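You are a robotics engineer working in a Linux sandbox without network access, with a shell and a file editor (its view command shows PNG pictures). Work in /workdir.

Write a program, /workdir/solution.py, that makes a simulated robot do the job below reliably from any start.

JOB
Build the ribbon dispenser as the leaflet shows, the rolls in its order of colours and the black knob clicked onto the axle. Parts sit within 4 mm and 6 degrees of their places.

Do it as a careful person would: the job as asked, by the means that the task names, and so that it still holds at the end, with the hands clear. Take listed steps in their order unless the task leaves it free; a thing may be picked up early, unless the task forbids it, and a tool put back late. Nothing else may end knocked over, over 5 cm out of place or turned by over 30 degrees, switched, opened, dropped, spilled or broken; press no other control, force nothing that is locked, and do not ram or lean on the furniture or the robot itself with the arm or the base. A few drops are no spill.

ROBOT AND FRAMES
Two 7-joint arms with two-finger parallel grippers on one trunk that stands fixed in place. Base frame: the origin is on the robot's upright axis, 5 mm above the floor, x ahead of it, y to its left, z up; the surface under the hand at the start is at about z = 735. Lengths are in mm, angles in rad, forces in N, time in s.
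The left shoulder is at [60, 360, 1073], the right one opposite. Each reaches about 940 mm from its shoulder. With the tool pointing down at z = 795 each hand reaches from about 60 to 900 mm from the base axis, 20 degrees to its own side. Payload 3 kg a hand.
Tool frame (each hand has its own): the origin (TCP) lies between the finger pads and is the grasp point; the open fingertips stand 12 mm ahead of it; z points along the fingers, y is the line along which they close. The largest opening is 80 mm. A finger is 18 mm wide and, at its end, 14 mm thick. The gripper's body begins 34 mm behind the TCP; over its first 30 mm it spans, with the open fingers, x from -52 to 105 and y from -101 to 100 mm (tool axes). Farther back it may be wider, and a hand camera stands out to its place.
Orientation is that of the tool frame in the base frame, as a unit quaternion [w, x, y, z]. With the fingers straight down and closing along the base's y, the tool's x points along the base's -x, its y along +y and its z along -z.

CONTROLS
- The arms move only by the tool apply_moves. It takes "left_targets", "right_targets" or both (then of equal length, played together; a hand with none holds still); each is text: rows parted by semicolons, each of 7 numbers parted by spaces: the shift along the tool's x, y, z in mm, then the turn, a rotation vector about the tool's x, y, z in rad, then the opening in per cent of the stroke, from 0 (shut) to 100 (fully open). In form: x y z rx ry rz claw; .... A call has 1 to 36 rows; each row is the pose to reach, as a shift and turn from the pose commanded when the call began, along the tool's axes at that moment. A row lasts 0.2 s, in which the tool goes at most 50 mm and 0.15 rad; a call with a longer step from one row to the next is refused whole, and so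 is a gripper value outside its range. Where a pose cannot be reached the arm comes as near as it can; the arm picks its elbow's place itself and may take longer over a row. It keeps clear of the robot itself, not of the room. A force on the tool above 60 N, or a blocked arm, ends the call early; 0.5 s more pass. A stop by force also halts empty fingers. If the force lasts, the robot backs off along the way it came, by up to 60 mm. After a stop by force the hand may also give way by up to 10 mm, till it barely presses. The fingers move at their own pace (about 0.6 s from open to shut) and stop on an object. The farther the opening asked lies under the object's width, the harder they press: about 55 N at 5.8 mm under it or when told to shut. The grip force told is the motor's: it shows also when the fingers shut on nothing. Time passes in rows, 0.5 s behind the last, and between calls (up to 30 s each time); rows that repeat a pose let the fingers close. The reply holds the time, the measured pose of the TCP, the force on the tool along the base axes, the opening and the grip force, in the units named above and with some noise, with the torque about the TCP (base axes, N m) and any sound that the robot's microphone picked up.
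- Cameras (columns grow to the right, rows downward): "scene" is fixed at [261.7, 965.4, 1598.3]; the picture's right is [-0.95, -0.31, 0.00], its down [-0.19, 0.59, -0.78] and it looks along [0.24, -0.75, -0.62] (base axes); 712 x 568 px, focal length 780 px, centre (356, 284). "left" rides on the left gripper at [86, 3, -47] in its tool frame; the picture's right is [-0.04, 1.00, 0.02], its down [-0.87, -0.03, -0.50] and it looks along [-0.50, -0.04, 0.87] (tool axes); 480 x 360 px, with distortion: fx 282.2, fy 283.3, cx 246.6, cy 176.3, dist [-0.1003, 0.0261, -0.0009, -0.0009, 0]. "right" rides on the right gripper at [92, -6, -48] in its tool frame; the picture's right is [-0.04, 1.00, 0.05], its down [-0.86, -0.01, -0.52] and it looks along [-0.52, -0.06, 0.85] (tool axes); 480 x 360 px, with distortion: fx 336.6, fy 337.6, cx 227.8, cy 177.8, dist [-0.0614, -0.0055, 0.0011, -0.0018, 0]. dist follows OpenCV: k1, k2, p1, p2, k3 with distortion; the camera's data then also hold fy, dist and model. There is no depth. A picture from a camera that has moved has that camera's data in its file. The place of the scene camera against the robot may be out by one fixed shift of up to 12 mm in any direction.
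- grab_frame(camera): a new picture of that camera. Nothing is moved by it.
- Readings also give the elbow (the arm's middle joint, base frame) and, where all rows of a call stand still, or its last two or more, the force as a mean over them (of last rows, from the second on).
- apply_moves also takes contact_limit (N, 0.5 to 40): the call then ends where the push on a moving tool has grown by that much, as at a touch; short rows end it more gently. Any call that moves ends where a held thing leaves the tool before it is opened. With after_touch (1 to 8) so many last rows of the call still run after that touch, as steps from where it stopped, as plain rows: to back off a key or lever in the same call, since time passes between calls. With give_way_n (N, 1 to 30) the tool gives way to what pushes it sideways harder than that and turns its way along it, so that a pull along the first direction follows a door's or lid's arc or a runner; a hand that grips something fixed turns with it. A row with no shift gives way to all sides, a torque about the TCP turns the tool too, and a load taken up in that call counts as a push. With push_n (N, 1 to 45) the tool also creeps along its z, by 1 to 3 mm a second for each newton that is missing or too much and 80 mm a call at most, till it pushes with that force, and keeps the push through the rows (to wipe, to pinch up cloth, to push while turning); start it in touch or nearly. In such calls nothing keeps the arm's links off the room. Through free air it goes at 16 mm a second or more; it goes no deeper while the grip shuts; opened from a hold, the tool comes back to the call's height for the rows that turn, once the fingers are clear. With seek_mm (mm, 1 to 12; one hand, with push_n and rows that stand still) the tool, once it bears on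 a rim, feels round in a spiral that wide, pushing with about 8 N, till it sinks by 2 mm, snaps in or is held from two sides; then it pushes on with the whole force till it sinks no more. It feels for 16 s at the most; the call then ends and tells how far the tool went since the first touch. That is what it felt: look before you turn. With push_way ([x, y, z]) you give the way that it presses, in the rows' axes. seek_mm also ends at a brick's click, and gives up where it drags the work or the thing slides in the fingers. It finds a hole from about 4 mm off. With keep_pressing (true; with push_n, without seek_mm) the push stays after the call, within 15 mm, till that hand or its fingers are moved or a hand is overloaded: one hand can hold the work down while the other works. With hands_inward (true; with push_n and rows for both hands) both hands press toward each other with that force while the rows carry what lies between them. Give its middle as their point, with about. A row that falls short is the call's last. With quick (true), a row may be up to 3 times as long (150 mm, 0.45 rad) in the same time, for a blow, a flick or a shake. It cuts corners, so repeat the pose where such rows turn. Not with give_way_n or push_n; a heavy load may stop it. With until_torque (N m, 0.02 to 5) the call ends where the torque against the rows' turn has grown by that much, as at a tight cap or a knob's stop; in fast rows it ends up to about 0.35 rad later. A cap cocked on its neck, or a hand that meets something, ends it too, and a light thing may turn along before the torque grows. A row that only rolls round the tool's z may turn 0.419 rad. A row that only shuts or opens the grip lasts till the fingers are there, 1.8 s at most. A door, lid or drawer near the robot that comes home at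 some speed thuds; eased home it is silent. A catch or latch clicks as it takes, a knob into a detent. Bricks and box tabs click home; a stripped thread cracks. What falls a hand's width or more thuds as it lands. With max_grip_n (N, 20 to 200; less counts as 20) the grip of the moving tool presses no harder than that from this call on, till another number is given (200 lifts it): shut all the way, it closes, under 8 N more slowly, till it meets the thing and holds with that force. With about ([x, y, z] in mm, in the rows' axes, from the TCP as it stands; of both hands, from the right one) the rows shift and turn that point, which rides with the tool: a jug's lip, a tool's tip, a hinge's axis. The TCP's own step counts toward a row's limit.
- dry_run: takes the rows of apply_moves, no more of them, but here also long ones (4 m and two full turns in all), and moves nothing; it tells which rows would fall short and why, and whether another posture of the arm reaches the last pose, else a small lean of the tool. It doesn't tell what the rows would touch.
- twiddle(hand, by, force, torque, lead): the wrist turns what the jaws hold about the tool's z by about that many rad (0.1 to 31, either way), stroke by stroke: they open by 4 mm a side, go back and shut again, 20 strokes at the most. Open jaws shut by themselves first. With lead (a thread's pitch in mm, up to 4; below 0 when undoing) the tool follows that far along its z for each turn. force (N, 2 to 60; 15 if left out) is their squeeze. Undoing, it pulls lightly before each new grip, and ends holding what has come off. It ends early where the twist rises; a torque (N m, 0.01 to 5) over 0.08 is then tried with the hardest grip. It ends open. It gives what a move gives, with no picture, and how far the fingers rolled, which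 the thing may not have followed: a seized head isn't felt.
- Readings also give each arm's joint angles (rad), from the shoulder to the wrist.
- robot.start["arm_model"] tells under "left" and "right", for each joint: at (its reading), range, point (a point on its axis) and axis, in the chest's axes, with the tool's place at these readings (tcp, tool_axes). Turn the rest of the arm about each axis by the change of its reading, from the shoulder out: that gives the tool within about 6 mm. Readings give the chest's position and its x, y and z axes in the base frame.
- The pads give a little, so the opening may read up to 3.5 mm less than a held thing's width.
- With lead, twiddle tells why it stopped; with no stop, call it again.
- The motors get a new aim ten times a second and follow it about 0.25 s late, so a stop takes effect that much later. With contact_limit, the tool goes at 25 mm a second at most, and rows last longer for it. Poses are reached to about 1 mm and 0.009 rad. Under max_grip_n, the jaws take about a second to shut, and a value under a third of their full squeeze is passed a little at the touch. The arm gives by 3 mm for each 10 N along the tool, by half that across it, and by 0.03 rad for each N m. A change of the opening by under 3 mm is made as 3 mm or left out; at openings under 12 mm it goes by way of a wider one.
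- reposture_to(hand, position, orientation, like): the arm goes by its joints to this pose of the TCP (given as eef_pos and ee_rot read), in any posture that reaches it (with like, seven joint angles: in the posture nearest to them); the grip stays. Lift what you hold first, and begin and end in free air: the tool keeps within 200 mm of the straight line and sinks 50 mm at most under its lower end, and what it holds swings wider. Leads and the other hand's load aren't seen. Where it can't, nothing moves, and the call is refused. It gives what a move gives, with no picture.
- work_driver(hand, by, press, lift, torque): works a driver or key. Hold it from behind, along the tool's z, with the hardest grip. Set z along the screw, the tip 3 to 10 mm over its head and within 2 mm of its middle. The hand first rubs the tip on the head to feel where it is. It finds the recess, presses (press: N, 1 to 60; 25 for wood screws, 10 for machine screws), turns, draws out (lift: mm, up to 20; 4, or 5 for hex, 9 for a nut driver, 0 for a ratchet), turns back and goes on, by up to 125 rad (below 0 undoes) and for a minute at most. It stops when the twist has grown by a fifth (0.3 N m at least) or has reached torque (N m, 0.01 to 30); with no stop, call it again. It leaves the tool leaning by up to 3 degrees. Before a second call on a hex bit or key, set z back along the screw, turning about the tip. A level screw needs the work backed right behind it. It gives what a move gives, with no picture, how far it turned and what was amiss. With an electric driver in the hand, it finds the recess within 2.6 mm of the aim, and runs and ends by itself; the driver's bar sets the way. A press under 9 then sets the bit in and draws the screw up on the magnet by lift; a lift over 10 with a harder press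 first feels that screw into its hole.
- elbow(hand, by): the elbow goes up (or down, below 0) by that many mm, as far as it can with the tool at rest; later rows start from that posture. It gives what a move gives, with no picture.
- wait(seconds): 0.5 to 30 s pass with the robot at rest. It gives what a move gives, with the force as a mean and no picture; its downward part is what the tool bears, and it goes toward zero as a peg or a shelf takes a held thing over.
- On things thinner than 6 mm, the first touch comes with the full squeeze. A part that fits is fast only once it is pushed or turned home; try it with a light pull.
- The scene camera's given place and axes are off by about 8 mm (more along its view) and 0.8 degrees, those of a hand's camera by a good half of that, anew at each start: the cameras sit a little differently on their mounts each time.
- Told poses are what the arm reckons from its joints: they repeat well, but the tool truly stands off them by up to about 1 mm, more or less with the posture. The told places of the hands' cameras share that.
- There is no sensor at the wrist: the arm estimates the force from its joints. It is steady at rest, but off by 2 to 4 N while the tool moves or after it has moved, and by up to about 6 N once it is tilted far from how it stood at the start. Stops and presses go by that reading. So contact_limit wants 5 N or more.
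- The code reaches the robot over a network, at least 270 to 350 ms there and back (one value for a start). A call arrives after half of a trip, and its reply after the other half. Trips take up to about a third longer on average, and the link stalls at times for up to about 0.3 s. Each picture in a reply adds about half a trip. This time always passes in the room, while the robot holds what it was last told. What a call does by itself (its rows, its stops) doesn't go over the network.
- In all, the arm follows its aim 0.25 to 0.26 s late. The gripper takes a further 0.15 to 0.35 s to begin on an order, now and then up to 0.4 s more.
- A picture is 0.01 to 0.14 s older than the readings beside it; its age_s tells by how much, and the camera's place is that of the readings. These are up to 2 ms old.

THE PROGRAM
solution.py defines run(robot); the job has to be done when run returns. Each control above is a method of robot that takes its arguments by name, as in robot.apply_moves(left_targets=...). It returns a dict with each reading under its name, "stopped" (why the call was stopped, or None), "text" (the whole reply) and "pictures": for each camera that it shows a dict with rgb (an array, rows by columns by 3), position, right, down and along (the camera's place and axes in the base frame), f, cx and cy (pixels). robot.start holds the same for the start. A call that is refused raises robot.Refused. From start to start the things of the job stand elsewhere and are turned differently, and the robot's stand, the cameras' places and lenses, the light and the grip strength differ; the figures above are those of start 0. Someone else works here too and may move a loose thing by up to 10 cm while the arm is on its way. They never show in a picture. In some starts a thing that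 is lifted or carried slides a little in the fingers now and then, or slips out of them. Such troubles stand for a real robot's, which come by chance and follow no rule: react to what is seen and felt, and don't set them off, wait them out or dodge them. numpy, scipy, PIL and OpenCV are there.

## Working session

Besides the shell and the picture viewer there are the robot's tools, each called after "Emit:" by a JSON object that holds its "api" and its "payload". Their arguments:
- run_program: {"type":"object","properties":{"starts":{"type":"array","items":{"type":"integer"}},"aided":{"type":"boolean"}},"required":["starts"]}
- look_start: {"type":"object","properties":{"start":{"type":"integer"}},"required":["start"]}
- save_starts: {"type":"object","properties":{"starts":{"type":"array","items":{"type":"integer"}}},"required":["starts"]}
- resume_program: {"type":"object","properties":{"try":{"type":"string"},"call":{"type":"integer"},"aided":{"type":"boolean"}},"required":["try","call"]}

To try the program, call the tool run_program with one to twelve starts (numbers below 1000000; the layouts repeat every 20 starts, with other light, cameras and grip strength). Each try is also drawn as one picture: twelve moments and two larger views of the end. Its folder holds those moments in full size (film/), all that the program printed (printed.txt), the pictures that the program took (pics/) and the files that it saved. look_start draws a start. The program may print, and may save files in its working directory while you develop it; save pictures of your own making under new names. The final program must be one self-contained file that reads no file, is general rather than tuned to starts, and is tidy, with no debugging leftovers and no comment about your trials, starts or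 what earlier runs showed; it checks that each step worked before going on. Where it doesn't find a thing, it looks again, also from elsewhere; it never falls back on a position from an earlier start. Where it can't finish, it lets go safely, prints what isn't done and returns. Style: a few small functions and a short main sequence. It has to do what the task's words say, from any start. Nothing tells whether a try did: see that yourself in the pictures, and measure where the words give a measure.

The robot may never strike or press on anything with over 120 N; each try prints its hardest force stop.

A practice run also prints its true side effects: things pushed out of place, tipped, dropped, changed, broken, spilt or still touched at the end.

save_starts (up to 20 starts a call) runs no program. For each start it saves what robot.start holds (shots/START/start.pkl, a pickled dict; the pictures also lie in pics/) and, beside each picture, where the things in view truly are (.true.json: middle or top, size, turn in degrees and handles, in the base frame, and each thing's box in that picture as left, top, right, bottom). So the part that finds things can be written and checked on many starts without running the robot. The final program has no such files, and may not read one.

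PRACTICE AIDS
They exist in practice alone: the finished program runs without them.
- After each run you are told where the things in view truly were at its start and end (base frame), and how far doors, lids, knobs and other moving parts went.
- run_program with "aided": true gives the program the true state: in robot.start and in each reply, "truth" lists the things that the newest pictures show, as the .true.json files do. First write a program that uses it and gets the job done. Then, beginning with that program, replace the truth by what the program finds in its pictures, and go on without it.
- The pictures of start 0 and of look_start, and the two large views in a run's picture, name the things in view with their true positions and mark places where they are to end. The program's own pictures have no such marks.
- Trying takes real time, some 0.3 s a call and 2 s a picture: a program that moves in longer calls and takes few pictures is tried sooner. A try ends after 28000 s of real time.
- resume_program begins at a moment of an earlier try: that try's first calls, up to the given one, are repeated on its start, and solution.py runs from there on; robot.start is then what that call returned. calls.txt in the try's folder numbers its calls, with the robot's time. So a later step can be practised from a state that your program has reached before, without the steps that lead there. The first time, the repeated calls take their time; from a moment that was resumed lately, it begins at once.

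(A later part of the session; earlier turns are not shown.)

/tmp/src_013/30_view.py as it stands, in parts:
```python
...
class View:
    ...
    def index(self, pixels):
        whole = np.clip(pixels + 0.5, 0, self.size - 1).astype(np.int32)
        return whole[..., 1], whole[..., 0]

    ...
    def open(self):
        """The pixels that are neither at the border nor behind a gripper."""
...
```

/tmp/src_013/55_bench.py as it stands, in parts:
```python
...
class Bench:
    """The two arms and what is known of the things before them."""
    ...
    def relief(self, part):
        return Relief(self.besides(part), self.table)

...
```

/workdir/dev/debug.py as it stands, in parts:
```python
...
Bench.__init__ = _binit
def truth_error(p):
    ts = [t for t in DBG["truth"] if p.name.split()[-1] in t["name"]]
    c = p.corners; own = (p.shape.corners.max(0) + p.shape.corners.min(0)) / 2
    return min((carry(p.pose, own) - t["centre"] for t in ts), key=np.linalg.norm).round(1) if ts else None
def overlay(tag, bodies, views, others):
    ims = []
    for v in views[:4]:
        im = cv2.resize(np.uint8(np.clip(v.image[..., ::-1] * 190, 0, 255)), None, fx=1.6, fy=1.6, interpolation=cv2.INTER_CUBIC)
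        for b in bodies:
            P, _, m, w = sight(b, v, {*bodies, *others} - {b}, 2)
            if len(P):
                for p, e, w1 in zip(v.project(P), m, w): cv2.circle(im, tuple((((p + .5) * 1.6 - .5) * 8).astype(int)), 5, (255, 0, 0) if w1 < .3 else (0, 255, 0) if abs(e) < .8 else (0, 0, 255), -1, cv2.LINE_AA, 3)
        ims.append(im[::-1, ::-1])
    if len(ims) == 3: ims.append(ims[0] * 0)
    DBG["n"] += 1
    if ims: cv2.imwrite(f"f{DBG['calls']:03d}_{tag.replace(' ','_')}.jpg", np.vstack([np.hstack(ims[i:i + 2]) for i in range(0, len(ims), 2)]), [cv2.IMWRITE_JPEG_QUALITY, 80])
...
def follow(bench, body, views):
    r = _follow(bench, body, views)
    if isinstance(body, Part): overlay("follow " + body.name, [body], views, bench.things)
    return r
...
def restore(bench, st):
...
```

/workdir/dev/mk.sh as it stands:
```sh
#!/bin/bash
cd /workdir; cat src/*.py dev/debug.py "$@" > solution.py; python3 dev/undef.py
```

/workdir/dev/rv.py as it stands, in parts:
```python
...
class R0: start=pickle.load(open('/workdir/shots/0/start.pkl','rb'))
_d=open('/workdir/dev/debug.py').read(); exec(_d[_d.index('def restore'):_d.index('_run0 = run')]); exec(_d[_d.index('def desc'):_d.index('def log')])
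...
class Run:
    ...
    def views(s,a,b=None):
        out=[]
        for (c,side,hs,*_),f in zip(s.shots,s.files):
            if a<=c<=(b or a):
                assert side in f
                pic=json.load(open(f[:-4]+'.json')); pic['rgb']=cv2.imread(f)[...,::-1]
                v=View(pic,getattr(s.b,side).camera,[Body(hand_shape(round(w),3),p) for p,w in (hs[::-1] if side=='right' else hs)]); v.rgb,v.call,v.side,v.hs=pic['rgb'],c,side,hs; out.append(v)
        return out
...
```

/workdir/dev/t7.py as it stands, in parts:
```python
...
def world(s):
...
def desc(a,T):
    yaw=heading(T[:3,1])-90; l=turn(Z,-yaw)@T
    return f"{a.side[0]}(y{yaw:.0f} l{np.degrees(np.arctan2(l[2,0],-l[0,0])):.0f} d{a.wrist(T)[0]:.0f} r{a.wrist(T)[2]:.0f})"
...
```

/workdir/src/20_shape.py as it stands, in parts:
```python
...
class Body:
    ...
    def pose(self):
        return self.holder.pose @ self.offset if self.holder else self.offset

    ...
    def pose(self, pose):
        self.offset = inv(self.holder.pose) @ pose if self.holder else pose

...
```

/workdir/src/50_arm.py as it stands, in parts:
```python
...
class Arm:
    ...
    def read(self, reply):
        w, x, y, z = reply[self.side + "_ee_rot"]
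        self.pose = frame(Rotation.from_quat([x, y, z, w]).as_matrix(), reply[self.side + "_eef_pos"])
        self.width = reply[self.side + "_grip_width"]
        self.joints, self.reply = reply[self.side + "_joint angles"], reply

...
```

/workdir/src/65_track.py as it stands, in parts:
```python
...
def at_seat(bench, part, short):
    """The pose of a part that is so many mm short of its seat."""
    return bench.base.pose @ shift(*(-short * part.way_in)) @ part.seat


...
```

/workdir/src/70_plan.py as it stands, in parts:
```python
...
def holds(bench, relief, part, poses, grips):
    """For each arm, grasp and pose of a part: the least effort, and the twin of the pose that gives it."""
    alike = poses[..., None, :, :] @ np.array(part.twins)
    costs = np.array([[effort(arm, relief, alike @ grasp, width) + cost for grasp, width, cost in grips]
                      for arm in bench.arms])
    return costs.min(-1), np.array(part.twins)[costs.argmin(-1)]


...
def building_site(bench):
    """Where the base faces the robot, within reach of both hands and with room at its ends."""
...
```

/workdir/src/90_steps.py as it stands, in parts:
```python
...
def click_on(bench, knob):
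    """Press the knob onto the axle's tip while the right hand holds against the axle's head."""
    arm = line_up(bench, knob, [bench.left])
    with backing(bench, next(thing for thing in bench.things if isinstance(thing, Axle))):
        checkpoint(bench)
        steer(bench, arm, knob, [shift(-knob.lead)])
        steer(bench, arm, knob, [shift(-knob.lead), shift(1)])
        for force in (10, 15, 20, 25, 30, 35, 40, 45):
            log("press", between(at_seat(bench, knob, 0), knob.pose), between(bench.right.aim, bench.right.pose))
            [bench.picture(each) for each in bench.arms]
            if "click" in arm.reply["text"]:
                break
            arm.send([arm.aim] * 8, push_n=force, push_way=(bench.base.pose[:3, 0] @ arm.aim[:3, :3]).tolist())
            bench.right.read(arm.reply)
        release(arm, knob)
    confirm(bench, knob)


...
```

```bash
cd /workdir && cat > /tmp/s3.py <<'EOF'
__name__='x'
exec(open('/workdir/dev/t7.py').read())
def show(b,p,poses):
    c,_=holds(b,b.relief(p),p,np.array(poses),p.grasps)
    for g,k in zip(p.grasps,c.transpose(1,0,2)):
        if np.isfinite(k).any(): print('  ',g[0][:3,3],desc(b.left,g[0]).split(' d')[0],*k.round(1))
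for s in (4,11,19):
    b=world(s); T=b.things; site=building_site(b); T[0].pose=site
    for p in T[3:11]: p.pose=site@p.seat
    print(s,T[11].pose[:3,3],T[13].pose[:3,3],T[13].pose[:3,0],b.right.outermost,T[11].lead/22)
    if s<19: T[13].pose=site@T[13].seat; p=T[11]; show(b,p,[p.pose]+[at_seat(b,p,k) for k in (22,4,2,0)])
    else: p=T[13]; show(b,p,[p.pose]+[at_seat(b,p,k) for k in (206,150,100,50,15)])
EOF
python3 /tmp/s3.py
```

```text
4 [ 796. -509.  763.] [ 784.32 -425.2   759.07] [-1.   -0.07  0.04] 721.1780712697773 0.9219002408590928
   [-3.69  0.    0.  ] l(y0 l-25 [inf 0.5 2.5 2.5 inf] [inf inf inf inf inf]
   [-3.69  0.    0.  ] l(y-180 l-0 [inf 2.9 inf inf inf] [inf  0. inf inf inf]
   [-3.69  0.    0.  ] l(y-180 l25 [inf 2.4 4.5 4.5 inf] [inf 2.6 3.9 3.8 inf]
   [-3.69  0.    0.  ] l(y-180 l35 [inf 2.6 4.6 4.6 inf] [inf inf 5.8 5.8 inf]
   [-3.69  0.    0.  ] l(y-180 l45 [inf 2.9 4.9 4.9 inf] [inf inf inf inf inf]
   [-3.69  0.    0.  ] l(y-180 l90 [inf inf inf inf inf] [0.6 inf inf inf inf]
   [-3.69  0.    2.3 ] l(y0 l-25 [inf 1.2 3.2 3.2 inf] [inf inf inf inf inf]
   [-3.69  0.    2.3 ] l(y-180 l-0 [inf 3.6 inf inf inf] [inf 0.7 inf inf inf]
   [-3.69  0.    2.3 ] l(y-180 l25 [inf 3.1 5.2 5.2 inf] [inf 3.3 4.6 4.5 inf]
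   [-3.69  0.    2.3 ] l(y-180 l35 [inf 3.3 5.3 5.3 inf] [inf inf 6.5 6.5 inf]
   [-3.69  0.    2.3 ] l(y-180 l45 [inf 3.6 5.6 5.6 inf] [inf inf inf inf inf]
   [-3.69  0.    2.3 ] l(y-180 l65 [inf inf inf 6.9 inf] [inf inf inf inf inf]
   [-3.69  0.    2.3 ] l(y-180 l90 [inf inf inf inf inf] [1.1 inf inf inf inf]
   [-3.69  0.    4.61] l(y0 l-25 [inf 1.9 3.9 3.9 inf] [inf inf inf inf inf]
   [-3.69  0.    4.61] l(y0 l-0 [inf 1.4 inf inf inf] [inf inf inf inf inf]
   [-3.69  0.    4.61] l(y-180 l-0 [inf 4.3 inf inf inf] [inf 1.4 inf inf inf]
   [-3.69  0.    4.61] l(y-180 l25 [inf 3.8 5.9 5.9 inf] [inf 4.  5.3 5.2 inf]
   [-3.69  0.    4.61] l(y-180 l35 [inf  4.  6.  6. inf] [inf inf 7.2 7.1 inf]
   [-3.69  0.    4.61] l(y-180 l45 [inf 4.3 6.3 6.3 inf] [inf inf inf inf inf]
   [-3.69  0.    4.61] l(y-180 l65 [inf inf inf 7.6 inf] [inf inf inf inf inf]
   [-3.69  0.    4.61] l(y-180 l90 [inf inf inf inf inf] [1.7 inf inf inf inf]
   [-6.91  0.    0.  ] l(y0 l-75 [inf inf inf inf inf] [2.3 inf inf inf inf]
   [-6.91  0.    0.  ] l(y0 l-60 [inf inf inf inf inf] [2.8 inf inf inf inf]
   [-6.91  0.    0.  ] l(y0 l-42 [inf inf inf inf inf] [ 4. inf inf inf inf]
   [-6.91  0.    0.  ] l(y0 l-25 [inf 2.6 2.6 2.6 4.6] [inf inf inf inf inf]
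   [-6.91  0.    0.  ] l(y-180 l-0 [inf  5. inf inf inf] [inf 2.1 inf inf inf]
   [-6.91  0.    0.  ] l(y-180 l25 [inf 4.5 4.6 4.6 6.6] [inf 4.8 4.1 4.1 6. ]
   [-6.91  0.    0.  ] l(y-180 l35 [inf 4.6 4.7 4.7 6.7] [inf inf 6.1 6.  7.9]
   [-6.91  0.    0.  ] l(y-180 l45 [inf  5.  5.  5.  7.] [inf inf inf inf inf]
   [-6.91  0.    0.  ] l(y-180 l65 [inf inf inf inf inf] [2.6 inf inf inf inf]
   [-6.91  0.    0.  ] l(y-180 l90 [inf inf inf inf inf] [2.6 inf inf inf inf]
   [-6.91  0.    2.77] l(y0 l-75 [inf inf inf inf inf] [ 3. inf inf inf inf]
   [-6.91  0.    2.77] l(y0 l-60 [inf inf inf inf inf] [3.5 inf inf inf inf]
   [-6.91  0.    2.77] l(y0 l-42 [inf inf inf inf inf] [4.7 inf inf inf inf]
   [-6.91  0.    2.77] l(y0 l-25 [inf 3.3 3.3 3.3 5.3] [inf inf inf inf inf]
   [-6.91  0.    2.77] l(y0 l-0 [inf 4.8 inf inf inf] [inf inf inf inf inf]
   [-6.91  0.    2.77] l(y-180 l-0 [inf 5.7 inf inf inf] [inf 2.8 inf inf inf]
   [-6.91  0.    2.77] l(y-180 l25 [inf 5.2 5.3 5.3 7.3] [inf 5.5 4.8 4.7 6.7]
   [-6.91  0.    2.77] l(y-180 l35 [inf 5.3 5.4 5.4 7.4] [inf inf 6.8 6.7 8.6]
   [-6.91  0.    2.77] l(y-180 l45 [inf 5.7 5.7 5.7 7.7] [inf inf inf inf inf]
   [-6.91  0.    2.77] l(y-180 l65 [inf inf  9. inf  9.] [3.3 inf inf inf inf]
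   [-6.91  0.    2.77] l(y-180 l90 [inf inf inf inf inf] [3.2 inf inf inf inf]
   [6.91 0.   2.77] l(y0 l-25 [inf  4. inf inf inf] [inf inf inf inf inf]
   [6.91 0.   2.77] l(y0 l-0 [inf 5.5 inf inf inf] [inf inf inf inf inf]
   [6.91 0.   2.77] l(y-180 l-0 [inf 6.5 inf inf inf] [inf 3.5 inf inf inf]
   [6.91 0.   2.77] l(y-180 l25 [inf  6. inf inf inf] [inf 5.7 inf inf inf]
   [6.91 0.   2.77] l(y-180 l35 [inf 6.1 inf inf inf] [inf inf inf inf inf]
   [6.91 0.   2.77] l(y-180 l45 [inf 6.4 inf inf inf] [inf inf inf inf inf]
11 [ 832. -518.  760.] [ 713.12 -437.03  763.86] [-0.03 -1.   -0.  ] 724.5665236752459 0.9604150153454069
   [-3.84  0.    0.  ] l(y0 l-25 [inf 0.5 2.5 2.5 inf] [inf inf inf inf inf]
   [-3.84  0.    0.  ] l(y-180 l-0 [inf 2.5 inf inf inf] [inf  0. inf inf inf]
   [-3.84  0.    0.  ] l(y-180 l25 [inf 2.1 4.1 4.1 inf] [inf 2.2 3.4 3.3 inf]
   [-3.84  0.    0.  ] l(y-180 l35 [inf 2.2 4.3 4.3 inf] [inf inf 5.5 5.5 inf]
   [-3.84  0.    0.  ] l(y-180 l45 [inf 2.6 4.7 4.7 inf] [inf inf inf inf inf]
   [-3.84  0.    0.  ] l(y-180 l90 [inf inf inf inf inf] [2.6 inf inf inf inf]
   [-3.84  0.    2.4 ] l(y0 l-25 [inf 1.2 3.2 3.2 inf] [inf inf inf inf inf]
   [-3.84  0.    2.4 ] l(y-180 l-0 [inf 3.2 inf inf inf] [inf 0.7 inf inf inf]
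   [-3.84  0.    2.4 ] l(y-180 l25 [inf 2.8 4.8 4.8 inf] [inf 2.8 4.1 4.  inf]
   [-3.84  0.    2.4 ] l(y-180 l35 [inf 2.9 5.  5.  inf] [inf inf 6.2 6.1 inf]
   [-3.84  0.    2.4 ] l(y-180 l45 [inf 3.3 5.4 5.4 inf] [inf inf inf inf inf]
   [-3.84  0.    2.4 ] l(y-180 l65 [inf inf 6.8 6.8 inf] [inf inf inf inf inf]
   [-3.84  0.    2.4 ] l(y-180 l90 [inf inf inf inf inf] [3.2 inf inf inf inf]
   [-3.84  0.    4.8 ] l(y0 l-25 [inf 1.9 3.9 3.9 inf] [inf inf inf inf inf]
   [-3.84  0.    4.8 ] l(y0 l-0 [inf 3.4 inf inf inf] [inf inf inf inf inf]
   [-3.84  0.    4.8 ] l(y-180 l-0 [inf 3.9 inf inf inf] [inf 1.4 inf inf inf]
   [-3.84  0.    4.8 ] l(y-180 l25 [inf 3.5 5.5 5.5 inf] [inf 3.5 4.8 4.7 inf]
   [-3.84  0.    4.8 ] l(y-180 l35 [inf 3.6 5.7 5.7 inf] [inf inf 6.9 6.8 inf]
   [-3.84  0.    4.8 ] l(y-180 l45 [inf 4.  6.1 6.1 inf] [inf inf inf inf inf]
   [-3.84  0.    4.8 ] l(y-180 l65 [inf inf 7.5 7.5 inf] [inf inf inf inf inf]
   [-3.84  0.    4.8 ] l(y-180 l90 [inf inf inf inf inf] [3.7 inf inf inf inf]
   [-7.2  0.   0. ] l(y0 l-75 [inf inf inf inf inf] [2.7 inf inf inf inf]
   [-7.2  0.   0. ] l(y0 l-60 [inf inf inf inf inf] [2.8 inf inf inf inf]
   [-7.2  0.   0. ] l(y0 l-42 [inf inf inf inf inf] [5.7 inf inf inf inf]
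   [-7.2  0.   0. ] l(y0 l-25 [inf 2.6 2.6 2.6 4.6] [inf inf inf inf inf]
   [-7.2  0.   0. ] l(y-180 l-0 [inf 4.6 inf inf inf] [inf 2.1 inf inf inf]
   [-7.2  0.   0. ] l(y-180 l25 [inf 4.2 4.2 4.2 6.2] [inf 4.4 3.6 3.5 5.5]
   [-7.2  0.   0. ] l(y-180 l35 [inf 4.3 4.4 4.4 6.4] [inf inf 5.8 5.7 7.6]
   [-7.2  0.   0. ] l(y-180 l45 [inf 4.7 4.7 4.8 6.8] [inf inf inf inf inf]
   [-7.2  0.   0. ] l(y-180 l65 [inf inf inf inf inf] [2.6 inf inf inf inf]
   [-7.2  0.   0. ] l(y-180 l90 [inf inf inf inf inf] [4.7 inf inf inf inf]
   [-7.2   0.    2.88] l(y0 l-75 [inf inf inf inf inf] [3.3 inf inf inf inf]
   [-7.2   0.    2.88] l(y0 l-60 [inf inf inf inf inf] [3.5 inf inf inf inf]
   [-7.2   0.    2.88] l(y0 l-42 [inf inf inf inf inf] [6.2 inf inf inf inf]
   [-7.2   0.    2.88] l(y0 l-25 [inf 3.3 3.3 3.3 5.3] [inf inf inf inf inf]
   [-7.2   0.    2.88] l(y-180 l-0 [inf 5.3 inf inf inf] [inf 2.8 inf inf inf]
   [-7.2   0.    2.88] l(y-180 l25 [inf 4.9 4.9 4.9 6.9] [inf 5.1 4.3 4.2 6.1]
   [-7.2   0.    2.88] l(y-180 l35 [inf 5.  5.1 5.1 7.1] [inf inf 6.5 6.4 8.3]
   [-7.2   0.    2.88] l(y-180 l45 [inf 5.4 5.4 5.5 7.5] [inf inf inf inf inf]
   [-7.2   0.    2.88] l(y-180 l65 [inf inf 8.9 8.9 8.9] [3.3 inf inf inf inf]
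   [-7.2   0.    2.88] l(y-180 l90 [inf inf inf inf inf] [5.2 inf inf inf inf]
   [7.2  0.   2.88] l(y0 l-25 [inf  4. inf inf inf] [inf inf inf inf inf]
   [7.2  0.   2.88] l(y-180 l-0 [inf  8. inf inf inf] [inf 5.5 inf inf inf]
   [7.2  0.   2.88] l(y-180 l25 [inf 5.6 inf inf inf] [inf 5.2 inf inf inf]
   [7.2  0.   2.88] l(y-180 l35 [inf 5.8 inf inf inf] [inf 7.3 inf inf inf]
   [7.2  0.   2.88] l(y-180 l45 [inf 6.1 inf inf inf] [inf inf inf inf inf]
   [7.2  0.   2.88] l(y-180 l65 [inf 9.6 inf inf inf] [inf inf inf inf inf]
19 [ 934. -210.  759.] [993.83  58.95 744.05] [-0.16  0.99  0.03] 520 0.9413431994789925
   [92.25  0.    0.  ] l(y0 l-12 [inf 2.  0.2 inf 2.1 inf] [inf inf inf inf inf inf]
   [92.25  0.    0.  ] l(y0 l-0 [inf inf 1.3 2.  0.  2. ] [inf 2.8 inf inf inf inf]
   [92.25  0.    0.  ] l(y0 l15 [inf inf inf 1.6 0.2 0.2] [inf 2.4 2.6 2.8 3.  inf]
   [92.25  0.    0.  ] l(y0 l25 [inf inf inf 3.2 1.6 0.5] [inf 2.3 2.5 2.7 2.9 3.1]
   [92.25  0.    0.  ] l(y0 l40 [inf inf inf inf 4.2 3.1] [inf 2.5 2.7 2.9 3.1 3.2]
   [92.25  0.    0.  ] l(y-180 l-25 [inf inf inf inf inf inf] [inf 0.5 0.5 0.5 0.5 0.5]
   [92.25  0.    0.  ] l(y-180 l-12 [inf inf inf inf inf inf] [inf 0.1 0.1 0.1 0.1 0.1]
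   [92.25  0.    0.  ] l(y-180 l-0 [inf inf inf inf inf inf] [inf  0.  0.  0.  0.  2.]
   [92.25  0.    0.  ] l(y-180 l15 [inf inf inf  3. inf inf] [inf 0.2 0.2 0.2 inf inf]
   [92.25  0.    0.  ] l(y-180 l25 [inf 4.1 3.1 2.9 inf inf] [inf 0.5 0.5 0.5 inf inf]
   [92.25  0.    1.88] l(y0 l-12 [inf 2.7 0.9 inf 2.8 inf] [inf inf inf inf inf inf]
   [92.25  0.    1.88] l(y0 l-0 [inf inf 2.  2.7 0.7 2.7] [inf 3.5 inf inf inf inf]
   [92.25  0.    1.88] l(y0 l15 [inf inf inf 2.3 0.9 0.9] [inf 3.1 3.3 3.5 3.7 inf]
   [92.25  0.    1.88] l(y0 l25 [inf inf inf 3.9 2.2 1.2] [inf 3.  3.2 3.4 3.6 3.8]
   [92.25  0.    1.88] l(y0 l40 [inf inf inf inf 4.9 3.8] [inf 3.2 3.4 3.6 3.8 3.9]
   [92.25  0.    1.88] l(y-180 l-25 [inf inf inf inf inf inf] [inf 1.2 1.2 1.2 1.2 1.2]
   [92.25  0.    1.88] l(y-180 l-12 [inf inf inf inf inf inf] [inf 0.8 0.8 0.8 0.8 0.8]
   [92.25  0.    1.88] l(y-180 l-0 [inf inf inf inf inf inf] [inf 0.7 0.7 0.7 0.7 2.7]
   [92.25  0.    1.88] l(y-180 l15 [inf inf inf 3.7 inf inf] [inf 0.9 0.9 0.9 inf inf]
   [92.25  0.    1.88] l(y-180 l25 [inf 4.8 3.8 3.6 inf inf] [inf 1.2 1.2 1.2 inf inf]
   [92.25  0.    3.77] l(y0 l-12 [inf 3.3 1.6 inf 1.5 inf] [inf inf inf inf inf inf]
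   [92.25  0.    3.77] l(y0 l-0 [inf inf 2.7 3.4 1.4 3.4] [inf 4.2 inf inf inf inf]
   [92.25  0.    3.77] l(y0 l15 [inf inf inf 3.  1.6 1.6] [inf 3.8 4.  4.2 4.4 inf]
   [92.25  0.    3.77] l(y0 l25 [inf inf inf 4.6 2.9 1.9] [inf 3.7 3.9 4.1 4.3 4.5]
   [92.25  0.    3.77] l(y0 l40 [inf inf inf inf 5.6 4.4] [inf 3.9 4.1 4.3 4.5 4.6]
   [92.25  0.    3.77] l(y-180 l-25 [inf inf inf inf inf inf] [inf 1.9 1.9 1.9 1.9 1.9]
   [92.25  0.    3.77] l(y-180 l-12 [inf inf inf inf inf inf] [inf 1.5 1.5 1.5 1.5 1.5]
   [92.25  0.    3.77] l(y-180 l-0 [inf inf inf inf inf inf] [inf 1.4 1.4 1.4 1.4 3.4]
   [92.25  0.    3.77] l(y-180 l15 [inf inf inf 4.4 inf inf] [inf 1.6 1.6 1.6 inf inf]
   [92.25  0.    3.77] l(y-180 l25 [inf 5.5 4.5 4.3 inf inf] [inf 1.9 1.9 1.9 inf inf]
   [92.25  0.    5.65] l(y0 l-12 [inf 4.  2.3 inf 2.2 inf] [inf inf inf inf inf inf]
   [92.25  0.    5.65] l(y0 l-0 [inf inf 3.3 4.1 2.1 4.1] [inf 4.9 inf inf inf inf]
   [92.25  0.    5.65] l(y0 l15 [inf inf inf 3.7 2.3 2.3] [inf 4.5 4.7 4.9 5.1 inf]
   [92.25  0.    5.65] l(y0 l25 [inf inf inf 5.3 3.6 2.6] [inf 4.4 4.6 4.8 5.  5.2]
   [92.25  0.    5.65] l(y0 l40 [inf inf inf inf 6.3 5.1] [inf 4.6 4.8 5.  5.2 5.3]
   [92.25  0.    5.65] l(y-180 l-25 [inf inf inf inf inf inf] [inf 2.6 2.6 2.6 2.6 2.6]
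   [92.25  0.    5.65] l(y-180 l-12 [inf inf inf inf inf inf] [inf 2.2 2.2 2.2 2.2 2.2]
   [92.25  0.    5.65] l(y-180 l-0 [inf inf inf inf inf inf] [inf 2.1 2.1 2.1 2.1 4.1]
   [92.25  0.    5.65] l(y-180 l15 [inf inf inf 5.1 inf inf] [inf 2.3 2.3 2.3 inf inf]
   [92.25  0.    5.65] l(y-180 l25 [inf 6.2 5.2 5.  inf inf] [inf 2.6 2.6 2.6 inf inf]
   [92.25  0.    5.65] l(y-180 l40 [inf 5.5 5.3 5.2 inf inf] [inf 3.4 3.4 3.4 inf inf]
   [9.41 0.   2.82] l(y0 l-0 [inf 0.4 inf 0.  inf inf] [inf inf inf inf inf inf]
   [9.41 0.   2.82] l(y0 l20 [inf 3.1 1.3 0.3 inf inf] [inf 2.7 2.9 3.1 inf inf]
   [9.41 0.   2.82] l(y-180 l-20 [inf inf inf inf inf inf] [inf 0.3 0.3 0.3 inf inf]
   [9.41 0.   2.82] l(y-180 l-0 [inf inf inf inf inf inf] [inf  0.  0. inf inf inf]
   [9.41 0.   2.82] l(y-180 l20 [inf 3.1 2.9 inf inf inf] [inf 0.3 0.3 inf inf inf]
   [37.65  0.    2.82] l(y0 l-20 [inf  1. inf inf inf inf] [inf inf inf inf inf inf]
   [37.65  0.    2.82] l(y0 l-0 [inf 2.  2.7 0.7 inf inf] [inf inf inf inf inf inf]
   [37.65  0.    2.82] l(y0 l20 [inf inf 2.9 1.3 inf inf] [inf 3.2 3.5 3.7 inf inf]
   [37.65  0.    2.82] l(y-180 l-20 [inf inf inf inf inf inf] [inf  1.  1.  1. inf inf]
   [37.65  0.    2.82] l(y-180 l-0 [inf inf inf inf inf inf] [inf 0.7 0.7 2.7 inf inf]
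   [37.65  0.    2.82] l(y-180 l20 [inf 3.9 3.7 inf inf inf] [inf  1.  1. inf inf inf]
   [65.89  0.    2.82] l(y0 l-20 [inf 2.1 3.7 inf inf inf] [inf inf inf inf inf inf]
   [65.89  0.    2.82] l(y0 l-0 [inf 3.6 1.8 3.4 1.4 inf] [inf 4.3 inf inf inf inf]
   [65.89  0.    2.82] l(y0 l20 [inf inf 4.5 2.9 1.7 inf] [inf 3.8 4.1 4.3 4.5 inf]
   [65.89  0.    2.82] l(y-180 l-20 [inf inf inf inf inf inf] [inf 1.7 1.7 1.7 1.7 inf]
   [65.89  0.    2.82] l(y-180 l-0 [inf inf inf inf inf inf] [inf 1.4 1.4 1.4 3.4 inf]
   [65.89  0.    2.82] l(y-180 l20 [inf 5.  4.5 4.3 inf inf] [inf 1.7 1.7 1.7 inf inf]
   [-18.83   0.     2.82] l(y0 l-0 [inf 4.1 2.1 inf inf inf] [inf inf inf inf inf inf]
   [-18.83   0.     2.82] l(y0 l20 [inf 4.3 2.5 inf inf inf] [inf 4.9 5.1 inf inf inf]
   [-18.83   0.     2.82] l(y-180 l-20 [inf inf inf inf inf inf] [inf 2.4 2.4 inf inf inf]
   [-18.83   0.     2.82] l(y-180 l-0 [inf inf inf inf inf inf] [inf 2.1 inf inf inf inf]
   [-18.83   0.     2.82] l(y-180 l20 [inf 5.1 inf inf inf inf] [inf 2.4 inf inf inf inf]
   [9.41 0.   5.65] l(y0 l-0 [inf 3.2 2.8 2.8 inf inf] [inf inf inf inf inf inf]
   [9.41 0.   5.65] l(y0 l20 [inf 5.9 4.1 3.1 inf inf] [inf 5.5 5.7 5.9 inf inf]
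   [9.41 0.   5.65] l(y-180 l-20 [inf inf inf inf inf inf] [inf 3.1 3.1 3.1 inf inf]
   [9.41 0.   5.65] l(y-180 l-0 [inf inf inf inf inf inf] [inf 2.8 2.8 2.8 inf inf]
   [9.41 0.   5.65] l(y-180 l20 [inf 5.9 5.7 inf inf inf] [inf 3.1 3.1 inf inf inf]
   [37.65  0.    5.65] l(y0 l-20 [inf 3.8 inf inf inf inf] [inf inf inf inf inf inf]
   [37.65  0.    5.65] l(y0 l-0 [inf 4.8 5.5 3.5 inf inf] [inf inf inf inf inf inf]
   [37.65  0.    5.65] l(y0 l20 [inf inf 5.7 4.1 inf inf] [inf 6.  6.3 6.5 inf inf]
   [37.65  0.    5.65] l(y-180 l-20 [inf inf inf inf inf inf] [inf 3.8 3.8 3.8 inf inf]
   [37.65  0.    5.65] l(y-180 l-0 [inf inf inf inf inf inf] [inf 3.5 3.5 5.5 inf inf]
   [37.65  0.    5.65] l(y-180 l20 [inf 6.7 6.5 inf inf inf] [inf 3.8 3.8 inf inf inf]
   [65.89  0.    5.65] l(y0 l-20 [inf 4.8 6.5 inf inf inf] [inf inf inf inf inf inf]
   [65.89  0.    5.65] l(y0 l-0 [inf 6.4 4.6 4.2 4.2 inf] [inf 7.1 inf inf inf inf]
   [65.89  0.    5.65] l(y0 l20 [inf inf 7.3 5.7 4.5 inf] [inf 6.6 6.9 7.1 7.3 inf]
   [65.89  0.    5.65] l(y-180 l-20 [inf inf inf inf inf inf] [inf 4.5 4.5 4.5 4.5 inf]
   [65.89  0.    5.65] l(y-180 l-0 [inf inf inf inf inf inf] [inf 4.2 4.2 4.2 4.2 inf]
   [65.89  0.    5.65] l(y-180 l20 [inf 7.8 7.3 7.1 inf inf] [inf 4.5 4.5 4.5 inf inf]
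   [-18.83   0.     5.65] l(y0 l-0 [inf 6.9 4.9 inf inf inf] [inf inf inf inf inf inf]
   [-18.83   0.     5.65] l(y0 l20 [inf 7.1 5.3 inf inf inf] [inf 7.7 7.9 inf inf inf]
   [-18.83   0.     5.65] l(y-180 l-20 [inf inf inf inf inf inf] [inf 5.2 5.2 inf inf inf]
   [-18.83   0.     5.65] l(y-180 l-0 [inf inf inf inf inf inf] [inf 4.9 inf inf inf inf]
   [-18.83   0.     5.65] l(y-180 l20 [inf 7.9 inf inf inf inf] [inf 5.2 inf inf inf inf]
   [9.41 0.   7.53] l(y0 l-20 [inf 7.9 inf inf inf inf] [inf inf inf inf inf inf]
   [9.41 0.   7.53] l(y0 l-0 [inf 6.  5.6 5.6 inf inf] [inf inf inf inf inf inf]
   [9.41 0.   7.53] l(y0 l20 [inf 8.7 6.9 5.9 inf inf] [inf 8.3 8.5 8.7 inf inf]
   [9.41 0.   7.53] l(y-180 l-20 [inf inf inf inf inf inf] [inf 5.9 5.9 5.9 inf inf]
   [9.41 0.   7.53] l(y-180 l-0 [inf inf inf inf inf inf] [inf 5.6 5.6 5.6 inf inf]
   [9.41 0.   7.53] l(y-180 l20 [inf 8.7 8.5 inf inf inf] [inf 5.9 5.9 inf inf inf]
   [37.65  0.    7.53] l(y0 l-20 [inf 6.6 inf inf inf inf] [inf inf inf inf inf inf]
   [37.65  0.    7.53] l(y0 l-0 [inf 7.6 6.3 6.3 inf inf] [inf inf inf inf inf inf]
   [37.65  0.    7.53] l(y0 l20 [inf inf 8.5 6.9 inf inf] [inf 8.8 9.1 9.3 inf inf]
   [37.65  0.    7.53] l(y-180 l-20 [inf inf inf inf inf inf] [inf 6.6 6.6 6.6 inf inf]
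   [37.65  0.    7.53] l(y-180 l-0 [inf inf inf inf inf inf] [inf 6.3 6.3 8.3 inf inf]
   [37.65  0.    7.53] l(y-180 l20 [inf 9.5 9.3 inf inf inf] [inf 6.6 6.6 inf inf inf]
   [65.89  0.    7.53] l(y0 l-20 [inf 7.6 9.3 inf inf inf] [inf inf inf inf inf inf]
   [65.89  0.    7.53] l(y0 l-0 [inf 9.2 7.4 7.  7.  inf] [inf 9.9 inf inf inf inf]
   [65.89  0.    7.53] l(y0 l20 [ inf  inf 10.1  8.5  7.3  inf] [ inf  9.4  9.7  9.9 10.1  inf]
   [65.89  0.    7.53] l(y-180 l-20 [inf inf inf inf inf inf] [inf 7.3 7.3 7.3 7.3 inf]
   [65.89  0.    7.53] l(y-180 l-0 [inf inf inf inf inf inf] [inf  7.  7.  7.  7. inf]
   [65.89  0.    7.53] l(y-180 l20 [ inf 10.5 10.1  9.9  inf  inf] [inf 7.3 7.3 7.3 inf inf]
   [-18.83   0.     7.53] l(y0 l-0 [inf 7.7 7.7 inf inf inf] [inf inf inf inf inf inf]
   [-18.83   0.     7.53] l(y0 l20 [inf 9.9 8.1 inf inf inf] [ inf 10.5 10.7  inf  inf  inf]
   [-18.83   0.     7.53] l(y-180 l-20 [inf inf inf inf inf inf] [inf  8.  8. inf inf inf]
   [-18.83   0.     7.53] l(y-180 l-0 [inf inf inf inf inf inf] [inf 7.7 inf inf inf inf]
   [-18.83   0.     7.53] l(y-180 l20 [ inf 10.7  inf  inf  inf  inf] [inf  8. inf inf inf inf]
```

```bash
cd /workdir && sed -i 's/arm = line_up(bench, knob, \[bench.left\])/arm = line_up(bench, knob, [bench.left], 2)/' src/90_steps.py && dev/mk.sh && cat > /tmp/s4.py <<'EOF'
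exec(open('/workdir/dev/rv.py').read())
DBG=dict(truth=[])
r=Run('013_start14')
for call in (123,148,222,502,686):
    st=[s for s in r.shots if s[0]==call][0]; b=Bench(R0); r.b=b; ps=restore(b,st[4]); DBG['truth']=st[3]
    for a,(p,w) in zip(b.arms,st[2]): a.pose,a.width=p,w
    vs=r.views(call-(8 if call==502 else 0),call); t=time.time()
    follow(b,b.base,vs); follow(b,[p for p in ps if p.held][0],vs); print(time.time()-t)
EOF
python3 /tmp/s4.py
```

```text
1732 linesTraceback (most recent call last):
  File "/tmp/s4.py", line 8, in <module>
    follow(b,b.base,vs); follow(b,[p for p in ps if p.held][0],vs); print(time.time()-t)
    ~~~~~~^^^^^^^^^^^^^
  File "/workdir/src/65_track.py", line 19, in follow
    log("   follow", body, trials[1][0], between(before, trials[1][1]))
    ~~~^^^^^^^^^^^^^^^^^^^^^^^^^^^^^^^^^^^^^^^^^^^^^^^^^^^^^^^^^^^^^^^^
  File "<string>", line 5, in log
  File "<string>", line 6, in fmt
NameError: name 'truth_error' is not defined
```

```bash
cd /workdir && cat >> dev/rv.py <<'EOF'
exec(_d[_d.index('def truth_error'):_d.index('def overlay')]); DBG=dict(truth=[])
def moment(r,call):
    st=[s for s in r.shots if s[0]<=call][-1]; r.b=b=Bench(R0); r.parts=restore(b,st[4]); DBG['truth']=st[3]
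    for a,(p,w) in zip(b.arms,st[2]): a.pose,a.width=p,w
    return b,r.parts
EOF
python3 /tmp/s4.py
```

```text
   follow base s0.91 e[0.4 0.7 0.2] 0.82 [-0.5  0.2 -0.2  0.1 -0.2 -0.1]
   follow left cheek s0.85 e[-0.6 -0.2 -1.3] 0.77 [ -0.2  -3.2 -23.5  -9.2  -0.5   0.7]
1.0104448795318604
   follow base s0.91 e[-0.7 -0.6  0.2] 0.81 [ 0.2 -0.3  0.2  0.2  0.  -0.1]
   follow right cheek s0.88 e[ 0.2 -0.4 -1. ] 0.75 [  0.2   1.  -24.3   1.6  -0.4   0.2]
1.0079805850982666
   follow base s0.46 e[ 0.  -0.3 -0.2] 0 [136.6  -4.2   0.4   0.1   0.    3.8]
   follow blue roll s0.64 e[-0.1  0.5  0.8] 0.59 [11.  -0.5 -4.1 -1.3 -5.7 -1.8]
1.063422441482544
   follow base s0.92 e[-1.  -0.3 -0. ] 0.82 [ 0.3 -0.4 -0.1  0.1  0.  -0. ]
   follow axle s1.07 e[-0.2  0.5 -1.1] 0.99 [ 0.2 -0.3  0.4  1.8 -0.1  0.1]
2.1918225288391113
   follow base s0.91 e[-0.   0.2 -0.2] 0 [-149.2   -9.4    0.8   -0.2    0.3    8. ]
   follow knob s0.81 e[-0.3  1.1  0.7] 0.74 [-1.3 -0.  -1.6  0.5 12.5 -0.8]
0.8945074081420898
```

Emit:
{"api": "run_program", "payload": {"starts": [0,3,6,7,11,14], "aided": true}}

```text
start 0: the program ran to its end; ended at 1443 s after 716 calls; force stops 0; side effects: none; picture: runs/015_start0/film.png
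truly, at the start (base frame, mm): ribbon dispenser base middle [602.0, 1.0, 749.0], turned -5.0 degrees; ribbon roll middle [639.0, 200.0, 763.0], turned 11.0 degrees; ribbon roll middle [540.0, 291.0, 765.0], turned -144.0 degrees; ribbon roll middle [537.0, 340.0, 765.0], turned -148.0 degrees; ribbon roll middle [543.0, 243.0, 765.0], turned -144.0 degrees; ribbon roll middle [645.0, 322.0, 765.0], turned -144.0 degrees; ribbon roll middle [648.0, 274.0, 765.0], turned -148.0 degrees; wooden cheek middle [665.0, -319.0, 779.0], turned 74.0 degrees; wooden cheek middle [645.0, -390.0, 779.0], turned 74.0 degrees; steel axle middle [557.0, -339.0, 752.0], turned 164.0 degrees; wooden rail middle [444.0, -380.0, 749.0], turned -106.0 degrees; black end knob middle [584.0, -369.0, 748.0], turned -49.0 degrees; parts board middle [592.0, 283.0, 747.0], turned -86.0 degrees; parts board middle [576.0, -342.0, 744.0], turned -106.0 degrees
truly, at the end (base frame, mm): ribbon dispenser base middle [617.0, -65.0, 749.0], turned -81.0 degrees; ribbon roll middle [616.0, -5.0, 768.0], turned -171.0 degrees; ribbon roll middle [619.0, -28.0, 768.0], turned 13.0 degrees; ribbon roll middle [623.0, -52.0, 768.0], turned 7.0 degrees; ribbon roll middle [626.0, -76.0, 768.0], turned 9.0 degrees; ribbon roll middle [630.0, -99.0, 768.0], turned -171.0 degrees; ribbon roll middle [634.0, -124.0, 768.0], turned -171.0 degrees; wooden cheek middle [613.0, 15.0, 782.0], turned -81.0 degrees; wooden cheek middle [636.0, -143.0, 782.0], turned 99.0 degrees; steel axle middle [626.0, -73.0, 768.0], turned -172.0 degrees; wooden rail middle [444.0, -380.0, 749.0], turned -106.0 degrees; black end knob middle [601.0, 112.0, 742.0], turned 66.0 degrees; parts board middle [592.0, 283.0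, 747.0], turned -86.0 degrees; leaflet middle [935.0, 36.0, 867.0], turned -90.0 degrees; parts board middle [576.0, -342.0, 744.0], turned -106.0 degrees
CRASH ~~~~~^^^^^^^^^^^^^^^^^^^^^^^^^^^^^^^^^^^^^^^^^^^^^^^^^^^^^^^^^^^^^^^^^^^^^
  File "solution.py", line 1627, in persist
    raise Trouble(reason)
<run_path>.Trouble: the knob does not sit in its place

start 3: the program ran to its end; ended at 585 s after 296 calls; force stops 0; side effects: ribbons left is still touched; picture: runs/015_start3/film.png
truly, at the start (base frame, mm): ribbon dispenser base middle [608.0, 47.0, 746.0], turned -18.0 degrees; ribbon roll middle [714.0, 209.0, 764.0], turned 168.0 degrees; ribbon roll middle [605.0, 301.0, 765.0], turned 131.0 degrees; ribbon roll middle [611.0, 355.0, 764.0], turned 174.0 degrees; ribbon roll middle [725.0, 315.0, 764.0], turned 174.0 degrees; ribbon roll middle [720.0, 262.0, 764.0], turned 174.0 degrees; ribbon roll middle [600.0, 249.0, 764.0], turned 173.0 degrees; wooden cheek middle [764.0, -224.0, 779.0], turned 86.0 degrees; wooden cheek middle [758.0, -306.0, 779.0], turned 86.0 degrees; steel axle middle [655.0, -283.0, 745.0], turned 9.0 degrees; wooden rail middle [547.0, -285.0, 750.0], turned 107.0 degrees; black end knob middle [767.0, -377.0, 745.0], turned 12.0 degrees; parts board middle [660.0, 282.0, 744.0], turned -96.0 degrees; parts board middle [673.0, -269.0, 741.0], turned -94.0 degrees; yellow t-shirt middle [869.0, 587.0, 762.0], its own corners (two of the hem, then the upper outer ends) [[948.0, 595.0, 732.0], [876.0, 584.0, 732.0], [816.0, 684.0, 732.0], [927.0, 513.0, 732.0]], the middle of its top edge [784.0, 607.0, 736.0], 20% lying open; folded blue t-shirt middle [608.0, 698.0, 762.0], turned -87.0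 degrees
truly, at the end (base frame, mm): ribbon dispenser base middle [516.0, 29.0, 746.0], turned -103.0 degrees; ribbon roll middle [714.0, 209.0, 764.0], turned -6.0 degrees; ribbon roll middle [605.0, 301.0, 764.0], turned 174.0 degrees; ribbon roll middle [611.0, 355.0, 764.0], turned 174.0 degrees; ribbon roll middle [726.0, 315.0, 764.0], turned -6.0 degrees; ribbon roll middle [720.0, 262.0, 764.0], turned -6.0 degrees; ribbon roll middle [600.0, 248.0, 764.0], turned -6.0 degrees; wooden cheek middle [503.0, -58.0, 783.0], turned -103.0 degrees; wooden cheek middle [544.0, 113.0, 783.0], turned -103.0 degrees; steel axle middle [655.0, -283.0, 745.0], turned 9.0 degrees; wooden rail middle [547.0, -285.0, 750.0], turned 107.0 degrees; black end knob middle [767.0, -377.0, 745.0], turned 12.0 degrees; parts board middle [660.0, 282.0, 744.0], turned -96.0 degrees; yellow t-shirt middle [869.0, 587.0, 762.0], its own corners (two of the hem, then the upper outer ends) [[948.0, 595.0, 732.0], [876.0, 584.0, 732.0], [816.0, 684.0, 732.0], [927.0, 513.0, 732.0]], the middle of its top edge [784.0, 607.0, 736.0], 20% lying open; leaflet middle [980.0, -113.0, 863.0], turned -86.0 degrees; parts board middle [673.0, -269.0, 741.0], turned -95.0 degrees
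CRASH ^^^^^^^^^^^^^^^^^^^^^^^^^^^^^^^^^^^^^^^^^^^^^^^^^^^^^^^^^^^^^^^^
  File "solution.py", line 1627, in persist
    raise Trouble(reason)
<run_path>.Trouble: the fingers did not close on the purple roll

start 6: the program ran to its end; ended at 1062 s after 534 calls; force stops 0; side effects: none; picture: runs/015_start6/film.png
truly, at the start (base frame, mm): ribbon dispenser base middle [537.0, -13.0, 751.0], turned 9.0 degrees; ribbon roll middle [673.0, 305.0, 768.0], turned 160.0 degrees; ribbon roll middle [565.0, 277.0, 768.0], turned -143.0 degrees; ribbon roll middle [564.0, 326.0, 768.0], turned 157.0 degrees; ribbon roll middle [675.0, 256.0, 768.0], turned 142.0 degrees; ribbon roll middle [672.0, 354.0, 768.0], turned -179.0 degrees; ribbon roll middle [562.0, 375.0, 768.0], turned 159.0 degrees; wooden cheek middle [673.0, -210.0, 781.0], turned 90.0 degrees; wooden cheek middle [673.0, -285.0, 781.0], turned 89.0 degrees; steel axle middle [544.0, -263.0, 749.0], turned 169.0 degrees; wooden rail middle [474.0, -358.0, 752.0], turned 72.0 degrees; black end knob middle [674.0, -425.0, 744.0], turned -69.0 degrees; parts board middle [616.0, 315.0, 749.0], turned -88.0 degrees; parts board middle [593.0, -256.0, 746.0], turned -91.0 degrees; leaflet middle [902.0, 65.0, 869.0], turned -104.0 degrees
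truly, at the end (base frame, mm): ribbon dispenser base middle [595.0, 0.0, 751.0], turned -90.0 degrees; ribbon roll middle [603.0, 61.0, 771.0], turned 0.0 degrees; ribbon roll middle [603.0, 36.0, 771.0], turned 180.0 degrees; ribbon roll middle [603.0, 12.0, 771.0], turned 0.0 degrees; ribbon roll middle [603.0, -13.0, 771.0], turned 0.0 degrees; ribbon roll middle [693.0, 0.0, 760.0], turned 0.0 degrees; ribbon roll middle [563.0, 375.0, 768.0], turned 2.0 degrees; wooden cheek middle [603.0, 81.0, 785.0], turned -90.0 degrees; wooden cheek middle [603.0, -81.0, 785.0], turned 89.0 degrees; steel axle middle [544.0, -263.0, 749.0], turned 169.0 degrees; wooden rail middle [474.0, -358.0, 752.0], turned 72.0 degrees; black end knob middle [674.0, -425.0, 744.0], turned -69.0 degrees; parts board middle [617.0, 315.0, 749.0], turned -88.0 degrees; parts board middle [593.0, -256.0, 746.0], turned -90.0 degrees
CRASH )
    ~~~~~~~^^^^^^^^^^^^^^^^^^^^^^^^^^^^^^^^^^^^^^^^^^^^^^^^^^^^^^^^^^^^^^^^^^^^^
  File "solution.py", line 1627, in persist
    raise Trouble(reason)
<run_path>.Trouble: the red roll was not found

start 7: the program ran to its end; ended at 892 s after 442 calls; force stops 0; side effects: none; picture: runs/015_start7/film.png
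truly, at the start (base frame, mm): ribbon dispenser base middle [701.0, -54.0, 756.0], turned -137.0 degrees; ribbon roll middle [701.0, 293.0, 772.0], turned -150.0 degrees; ribbon roll middle [767.0, 181.0, 772.0], turned 156.0 degrees; ribbon roll middle [680.0, 249.0, 772.0], turned -166.0 degrees; ribbon roll middle [722.0, 337.0, 773.0], turned 73.0 degrees; ribbon roll middle [788.0, 225.0, 772.0], turned 160.0 degrees; ribbon roll middle [809.0, 269.0, 772.0], turned -164.0 degrees; wooden cheek middle [809.0, -302.0, 786.0], turned 86.0 degrees; wooden cheek middle [804.0, -376.0, 786.0], turned 86.0 degrees; steel axle middle [683.0, -359.0, 754.0], turned 167.0 degrees; wooden rail middle [601.0, -334.0, 757.0], turned -61.0 degrees; black end knob middle [771.0, -429.0, 755.0], turned 15.0 degrees; parts board middle [743.0, 260.0, 754.0], turned -115.0 degrees; parts board middle [726.0, -343.0, 751.0], turned -94.0 degrees
truly, at the end (base frame, mm): ribbon dispenser base middle [607.0, -1.0, 756.0], turned -82.0 degrees; ribbon roll middle [606.0, 60.0, 776.0], turned 8.0 degrees; ribbon roll middle [610.0, 36.0, 776.0], turned 13.0 degrees; ribbon roll middle [613.0, 13.0, 776.0], turned 8.0 degrees; ribbon roll middle [716.0, 24.0, 765.0], turned 8.0 degrees; ribbon roll middle [789.0, 225.0, 772.0], turned -25.0 degrees; ribbon roll middle [810.0, 269.0, 772.0], turned -25.0 degrees; wooden cheek middle [603.0, 79.0, 790.0], turned 98.0 degrees; wooden cheek middle [626.0, -80.0, 790.0], turned 98.0 degrees; steel axle middle [683.0, -359.0, 754.0], turned 167.0 degrees; wooden rail middle [601.0, -334.0, 757.0], turned -61.0 degrees; black end knob middle [771.0, -429.0, 755.0], turned 15.0 degrees
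CRASH     ~~~~~~~^^^^^^^^^^^^^^^^^^^^^^^^^^^^^^^^^^^^^^^^^^^^^^^^^^^^^^^^^^^^^^^^^^^^^
  File "solution.py", line 1627, in persist
    raise Trouble(reason)
<run_path>.Trouble: the green roll was not found

start 11: the program ran to its end; ended at 1136 s after 533 calls; force stops 0; side effects: none; picture: runs/015_start11/film.png
truly, at the start (base frame, mm): ribbon dispenser base middle [756.0, -157.0, 760.0], turned -147.0 degrees; ribbon roll middle [783.0, 93.0, 778.0], turned -22.0 degrees; ribbon roll middle [679.0, 177.0, 778.0], turned 166.0 degrees; ribbon roll middle [791.0, 193.0, 778.0], turned -7.0 degrees; ribbon roll middle [787.0, 143.0, 778.0], turned -7.0 degrees; ribbon roll middle [675.0, 127.0, 778.0], turned 5.0 degrees; ribbon roll middle [683.0, 227.0, 778.0], turned -132.0 degrees; wooden cheek middle [807.0, -415.0, 792.0], turned 99.0 degrees; wooden cheek middle [813.0, -468.0, 792.0], turned 88.0 degrees; steel axle middle [712.0, -438.0, 764.0], turned 178.0 degrees; wooden rail middle [606.0, -471.0, 763.0], turned 75.0 degrees; black end knob middle [832.0, -518.0, 760.0], turned 48.0 degrees; parts board middle [732.0, -436.0, 755.0], turned -92.0 degrees; parts board middle [731.0, 161.0, 758.0], turned -95.0 degrees
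truly, at the end (base frame, mm): ribbon dispenser base middle [611.0, -124.0, 760.0], turned -105.0 degrees; ribbon roll middle [635.0, -65.0, 781.0], turned 165.0 degrees; ribbon roll middle [629.0, -90.0, 781.0], turned 165.0 degrees; ribbon roll middle [622.0, -114.0, 781.0], turned 165.0 degrees; ribbon roll middle [616.0, -138.0, 781.0], turned -15.0 degrees; ribbon roll middle [609.0, -163.0, 781.0], turned -15.0 degrees; ribbon roll middle [602.0, -186.0, 781.0], turned 165.0 degrees; wooden cheek middle [641.0, -47.0, 795.0], turned -105.0 degrees; wooden cheek middle [597.0, -206.0, 795.0], turned 75.0 degrees; steel axle middle [618.0, -128.0, 780.0], turned 165.0 degrees; wooden rail middle [619.0, -126.0, 831.0], turned 75.0 degrees; black end knob middle [644.0, -33.0, 780.0], turned 165.0 degrees

start 14: the program ran to its end; ended at 1172 s after 538 calls; force stops 0; side effects: none; picture: runs/015_start14/film.png
truly, at the start (base frame, mm): ribbon dispenser base middle [778.0, -52.0, 757.0], turned -117.0 degrees; ribbon roll middle [697.0, 193.0, 775.0], turned -6.0 degrees; ribbon roll middle [814.0, 206.0, 775.0], turned 16.0 degrees; ribbon roll middle [820.0, 258.0, 775.0], turned -9.0 degrees; ribbon roll middle [703.0, 245.0, 775.0], turned 27.0 degrees; ribbon roll middle [808.0, 155.0, 775.0], turned -5.0 degrees; ribbon roll middle [709.0, 297.0, 775.0], turned -9.0 degrees; wooden cheek middle [862.0, -380.0, 789.0], turned 91.0 degrees; wooden cheek middle [862.0, -460.0, 789.0], turned 91.0 degrees; steel axle middle [757.0, -434.0, 761.0], turned -180.0 degrees; wooden rail middle [670.0, -447.0, 762.0], turned 88.0 degrees; black end knob middle [877.0, -546.0, 756.0], turned -16.0 degrees; parts board middle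 [756.0, 226.0, 755.0], turned -97.0 degrees
truly, at the end (base frame, mm): ribbon dispenser base middle [627.0, -30.0, 757.0], turned -99.0 degrees; ribbon roll middle [645.0, 33.0, 779.0], turned -9.0 degrees; ribbon roll middle [641.0, 7.0, 779.0], turned -9.0 degrees; ribbon roll middle [637.0, -19.0, 778.0], turned -9.0 degrees; ribbon roll middle [633.0, -44.0, 779.0], turned -9.0 degrees; ribbon roll middle [629.0, -70.0, 779.0], turned -9.0 degrees; ribbon roll middle [624.0, -95.0, 779.0], turned 171.0 degrees; wooden cheek middle [649.0, 53.0, 793.0], turned 81.0 degrees; wooden cheek middle [621.0, -115.0, 793.0], turned 81.0 degrees; steel axle middle [635.0, -33.0, 778.0], turned 171.0 degrees; wooden rail middle [669.0, -447.0, 762.0], turned 88.0 degrees; black end knob middle [666.0, 90.0, 750.0], turned 111.0 degrees
CRASH ~~~~~~^^^^^^^^^^^^^^^^^^^^^^^^^^^^^^^^^^^^^^^^^^^^^^^^^^^^^^^^^^^^^^^^^^^^^
  File "solution.py", line 1627, in persist
    raise Trouble(reason)
<run_path>.Trouble: no way was found to take the knob
```

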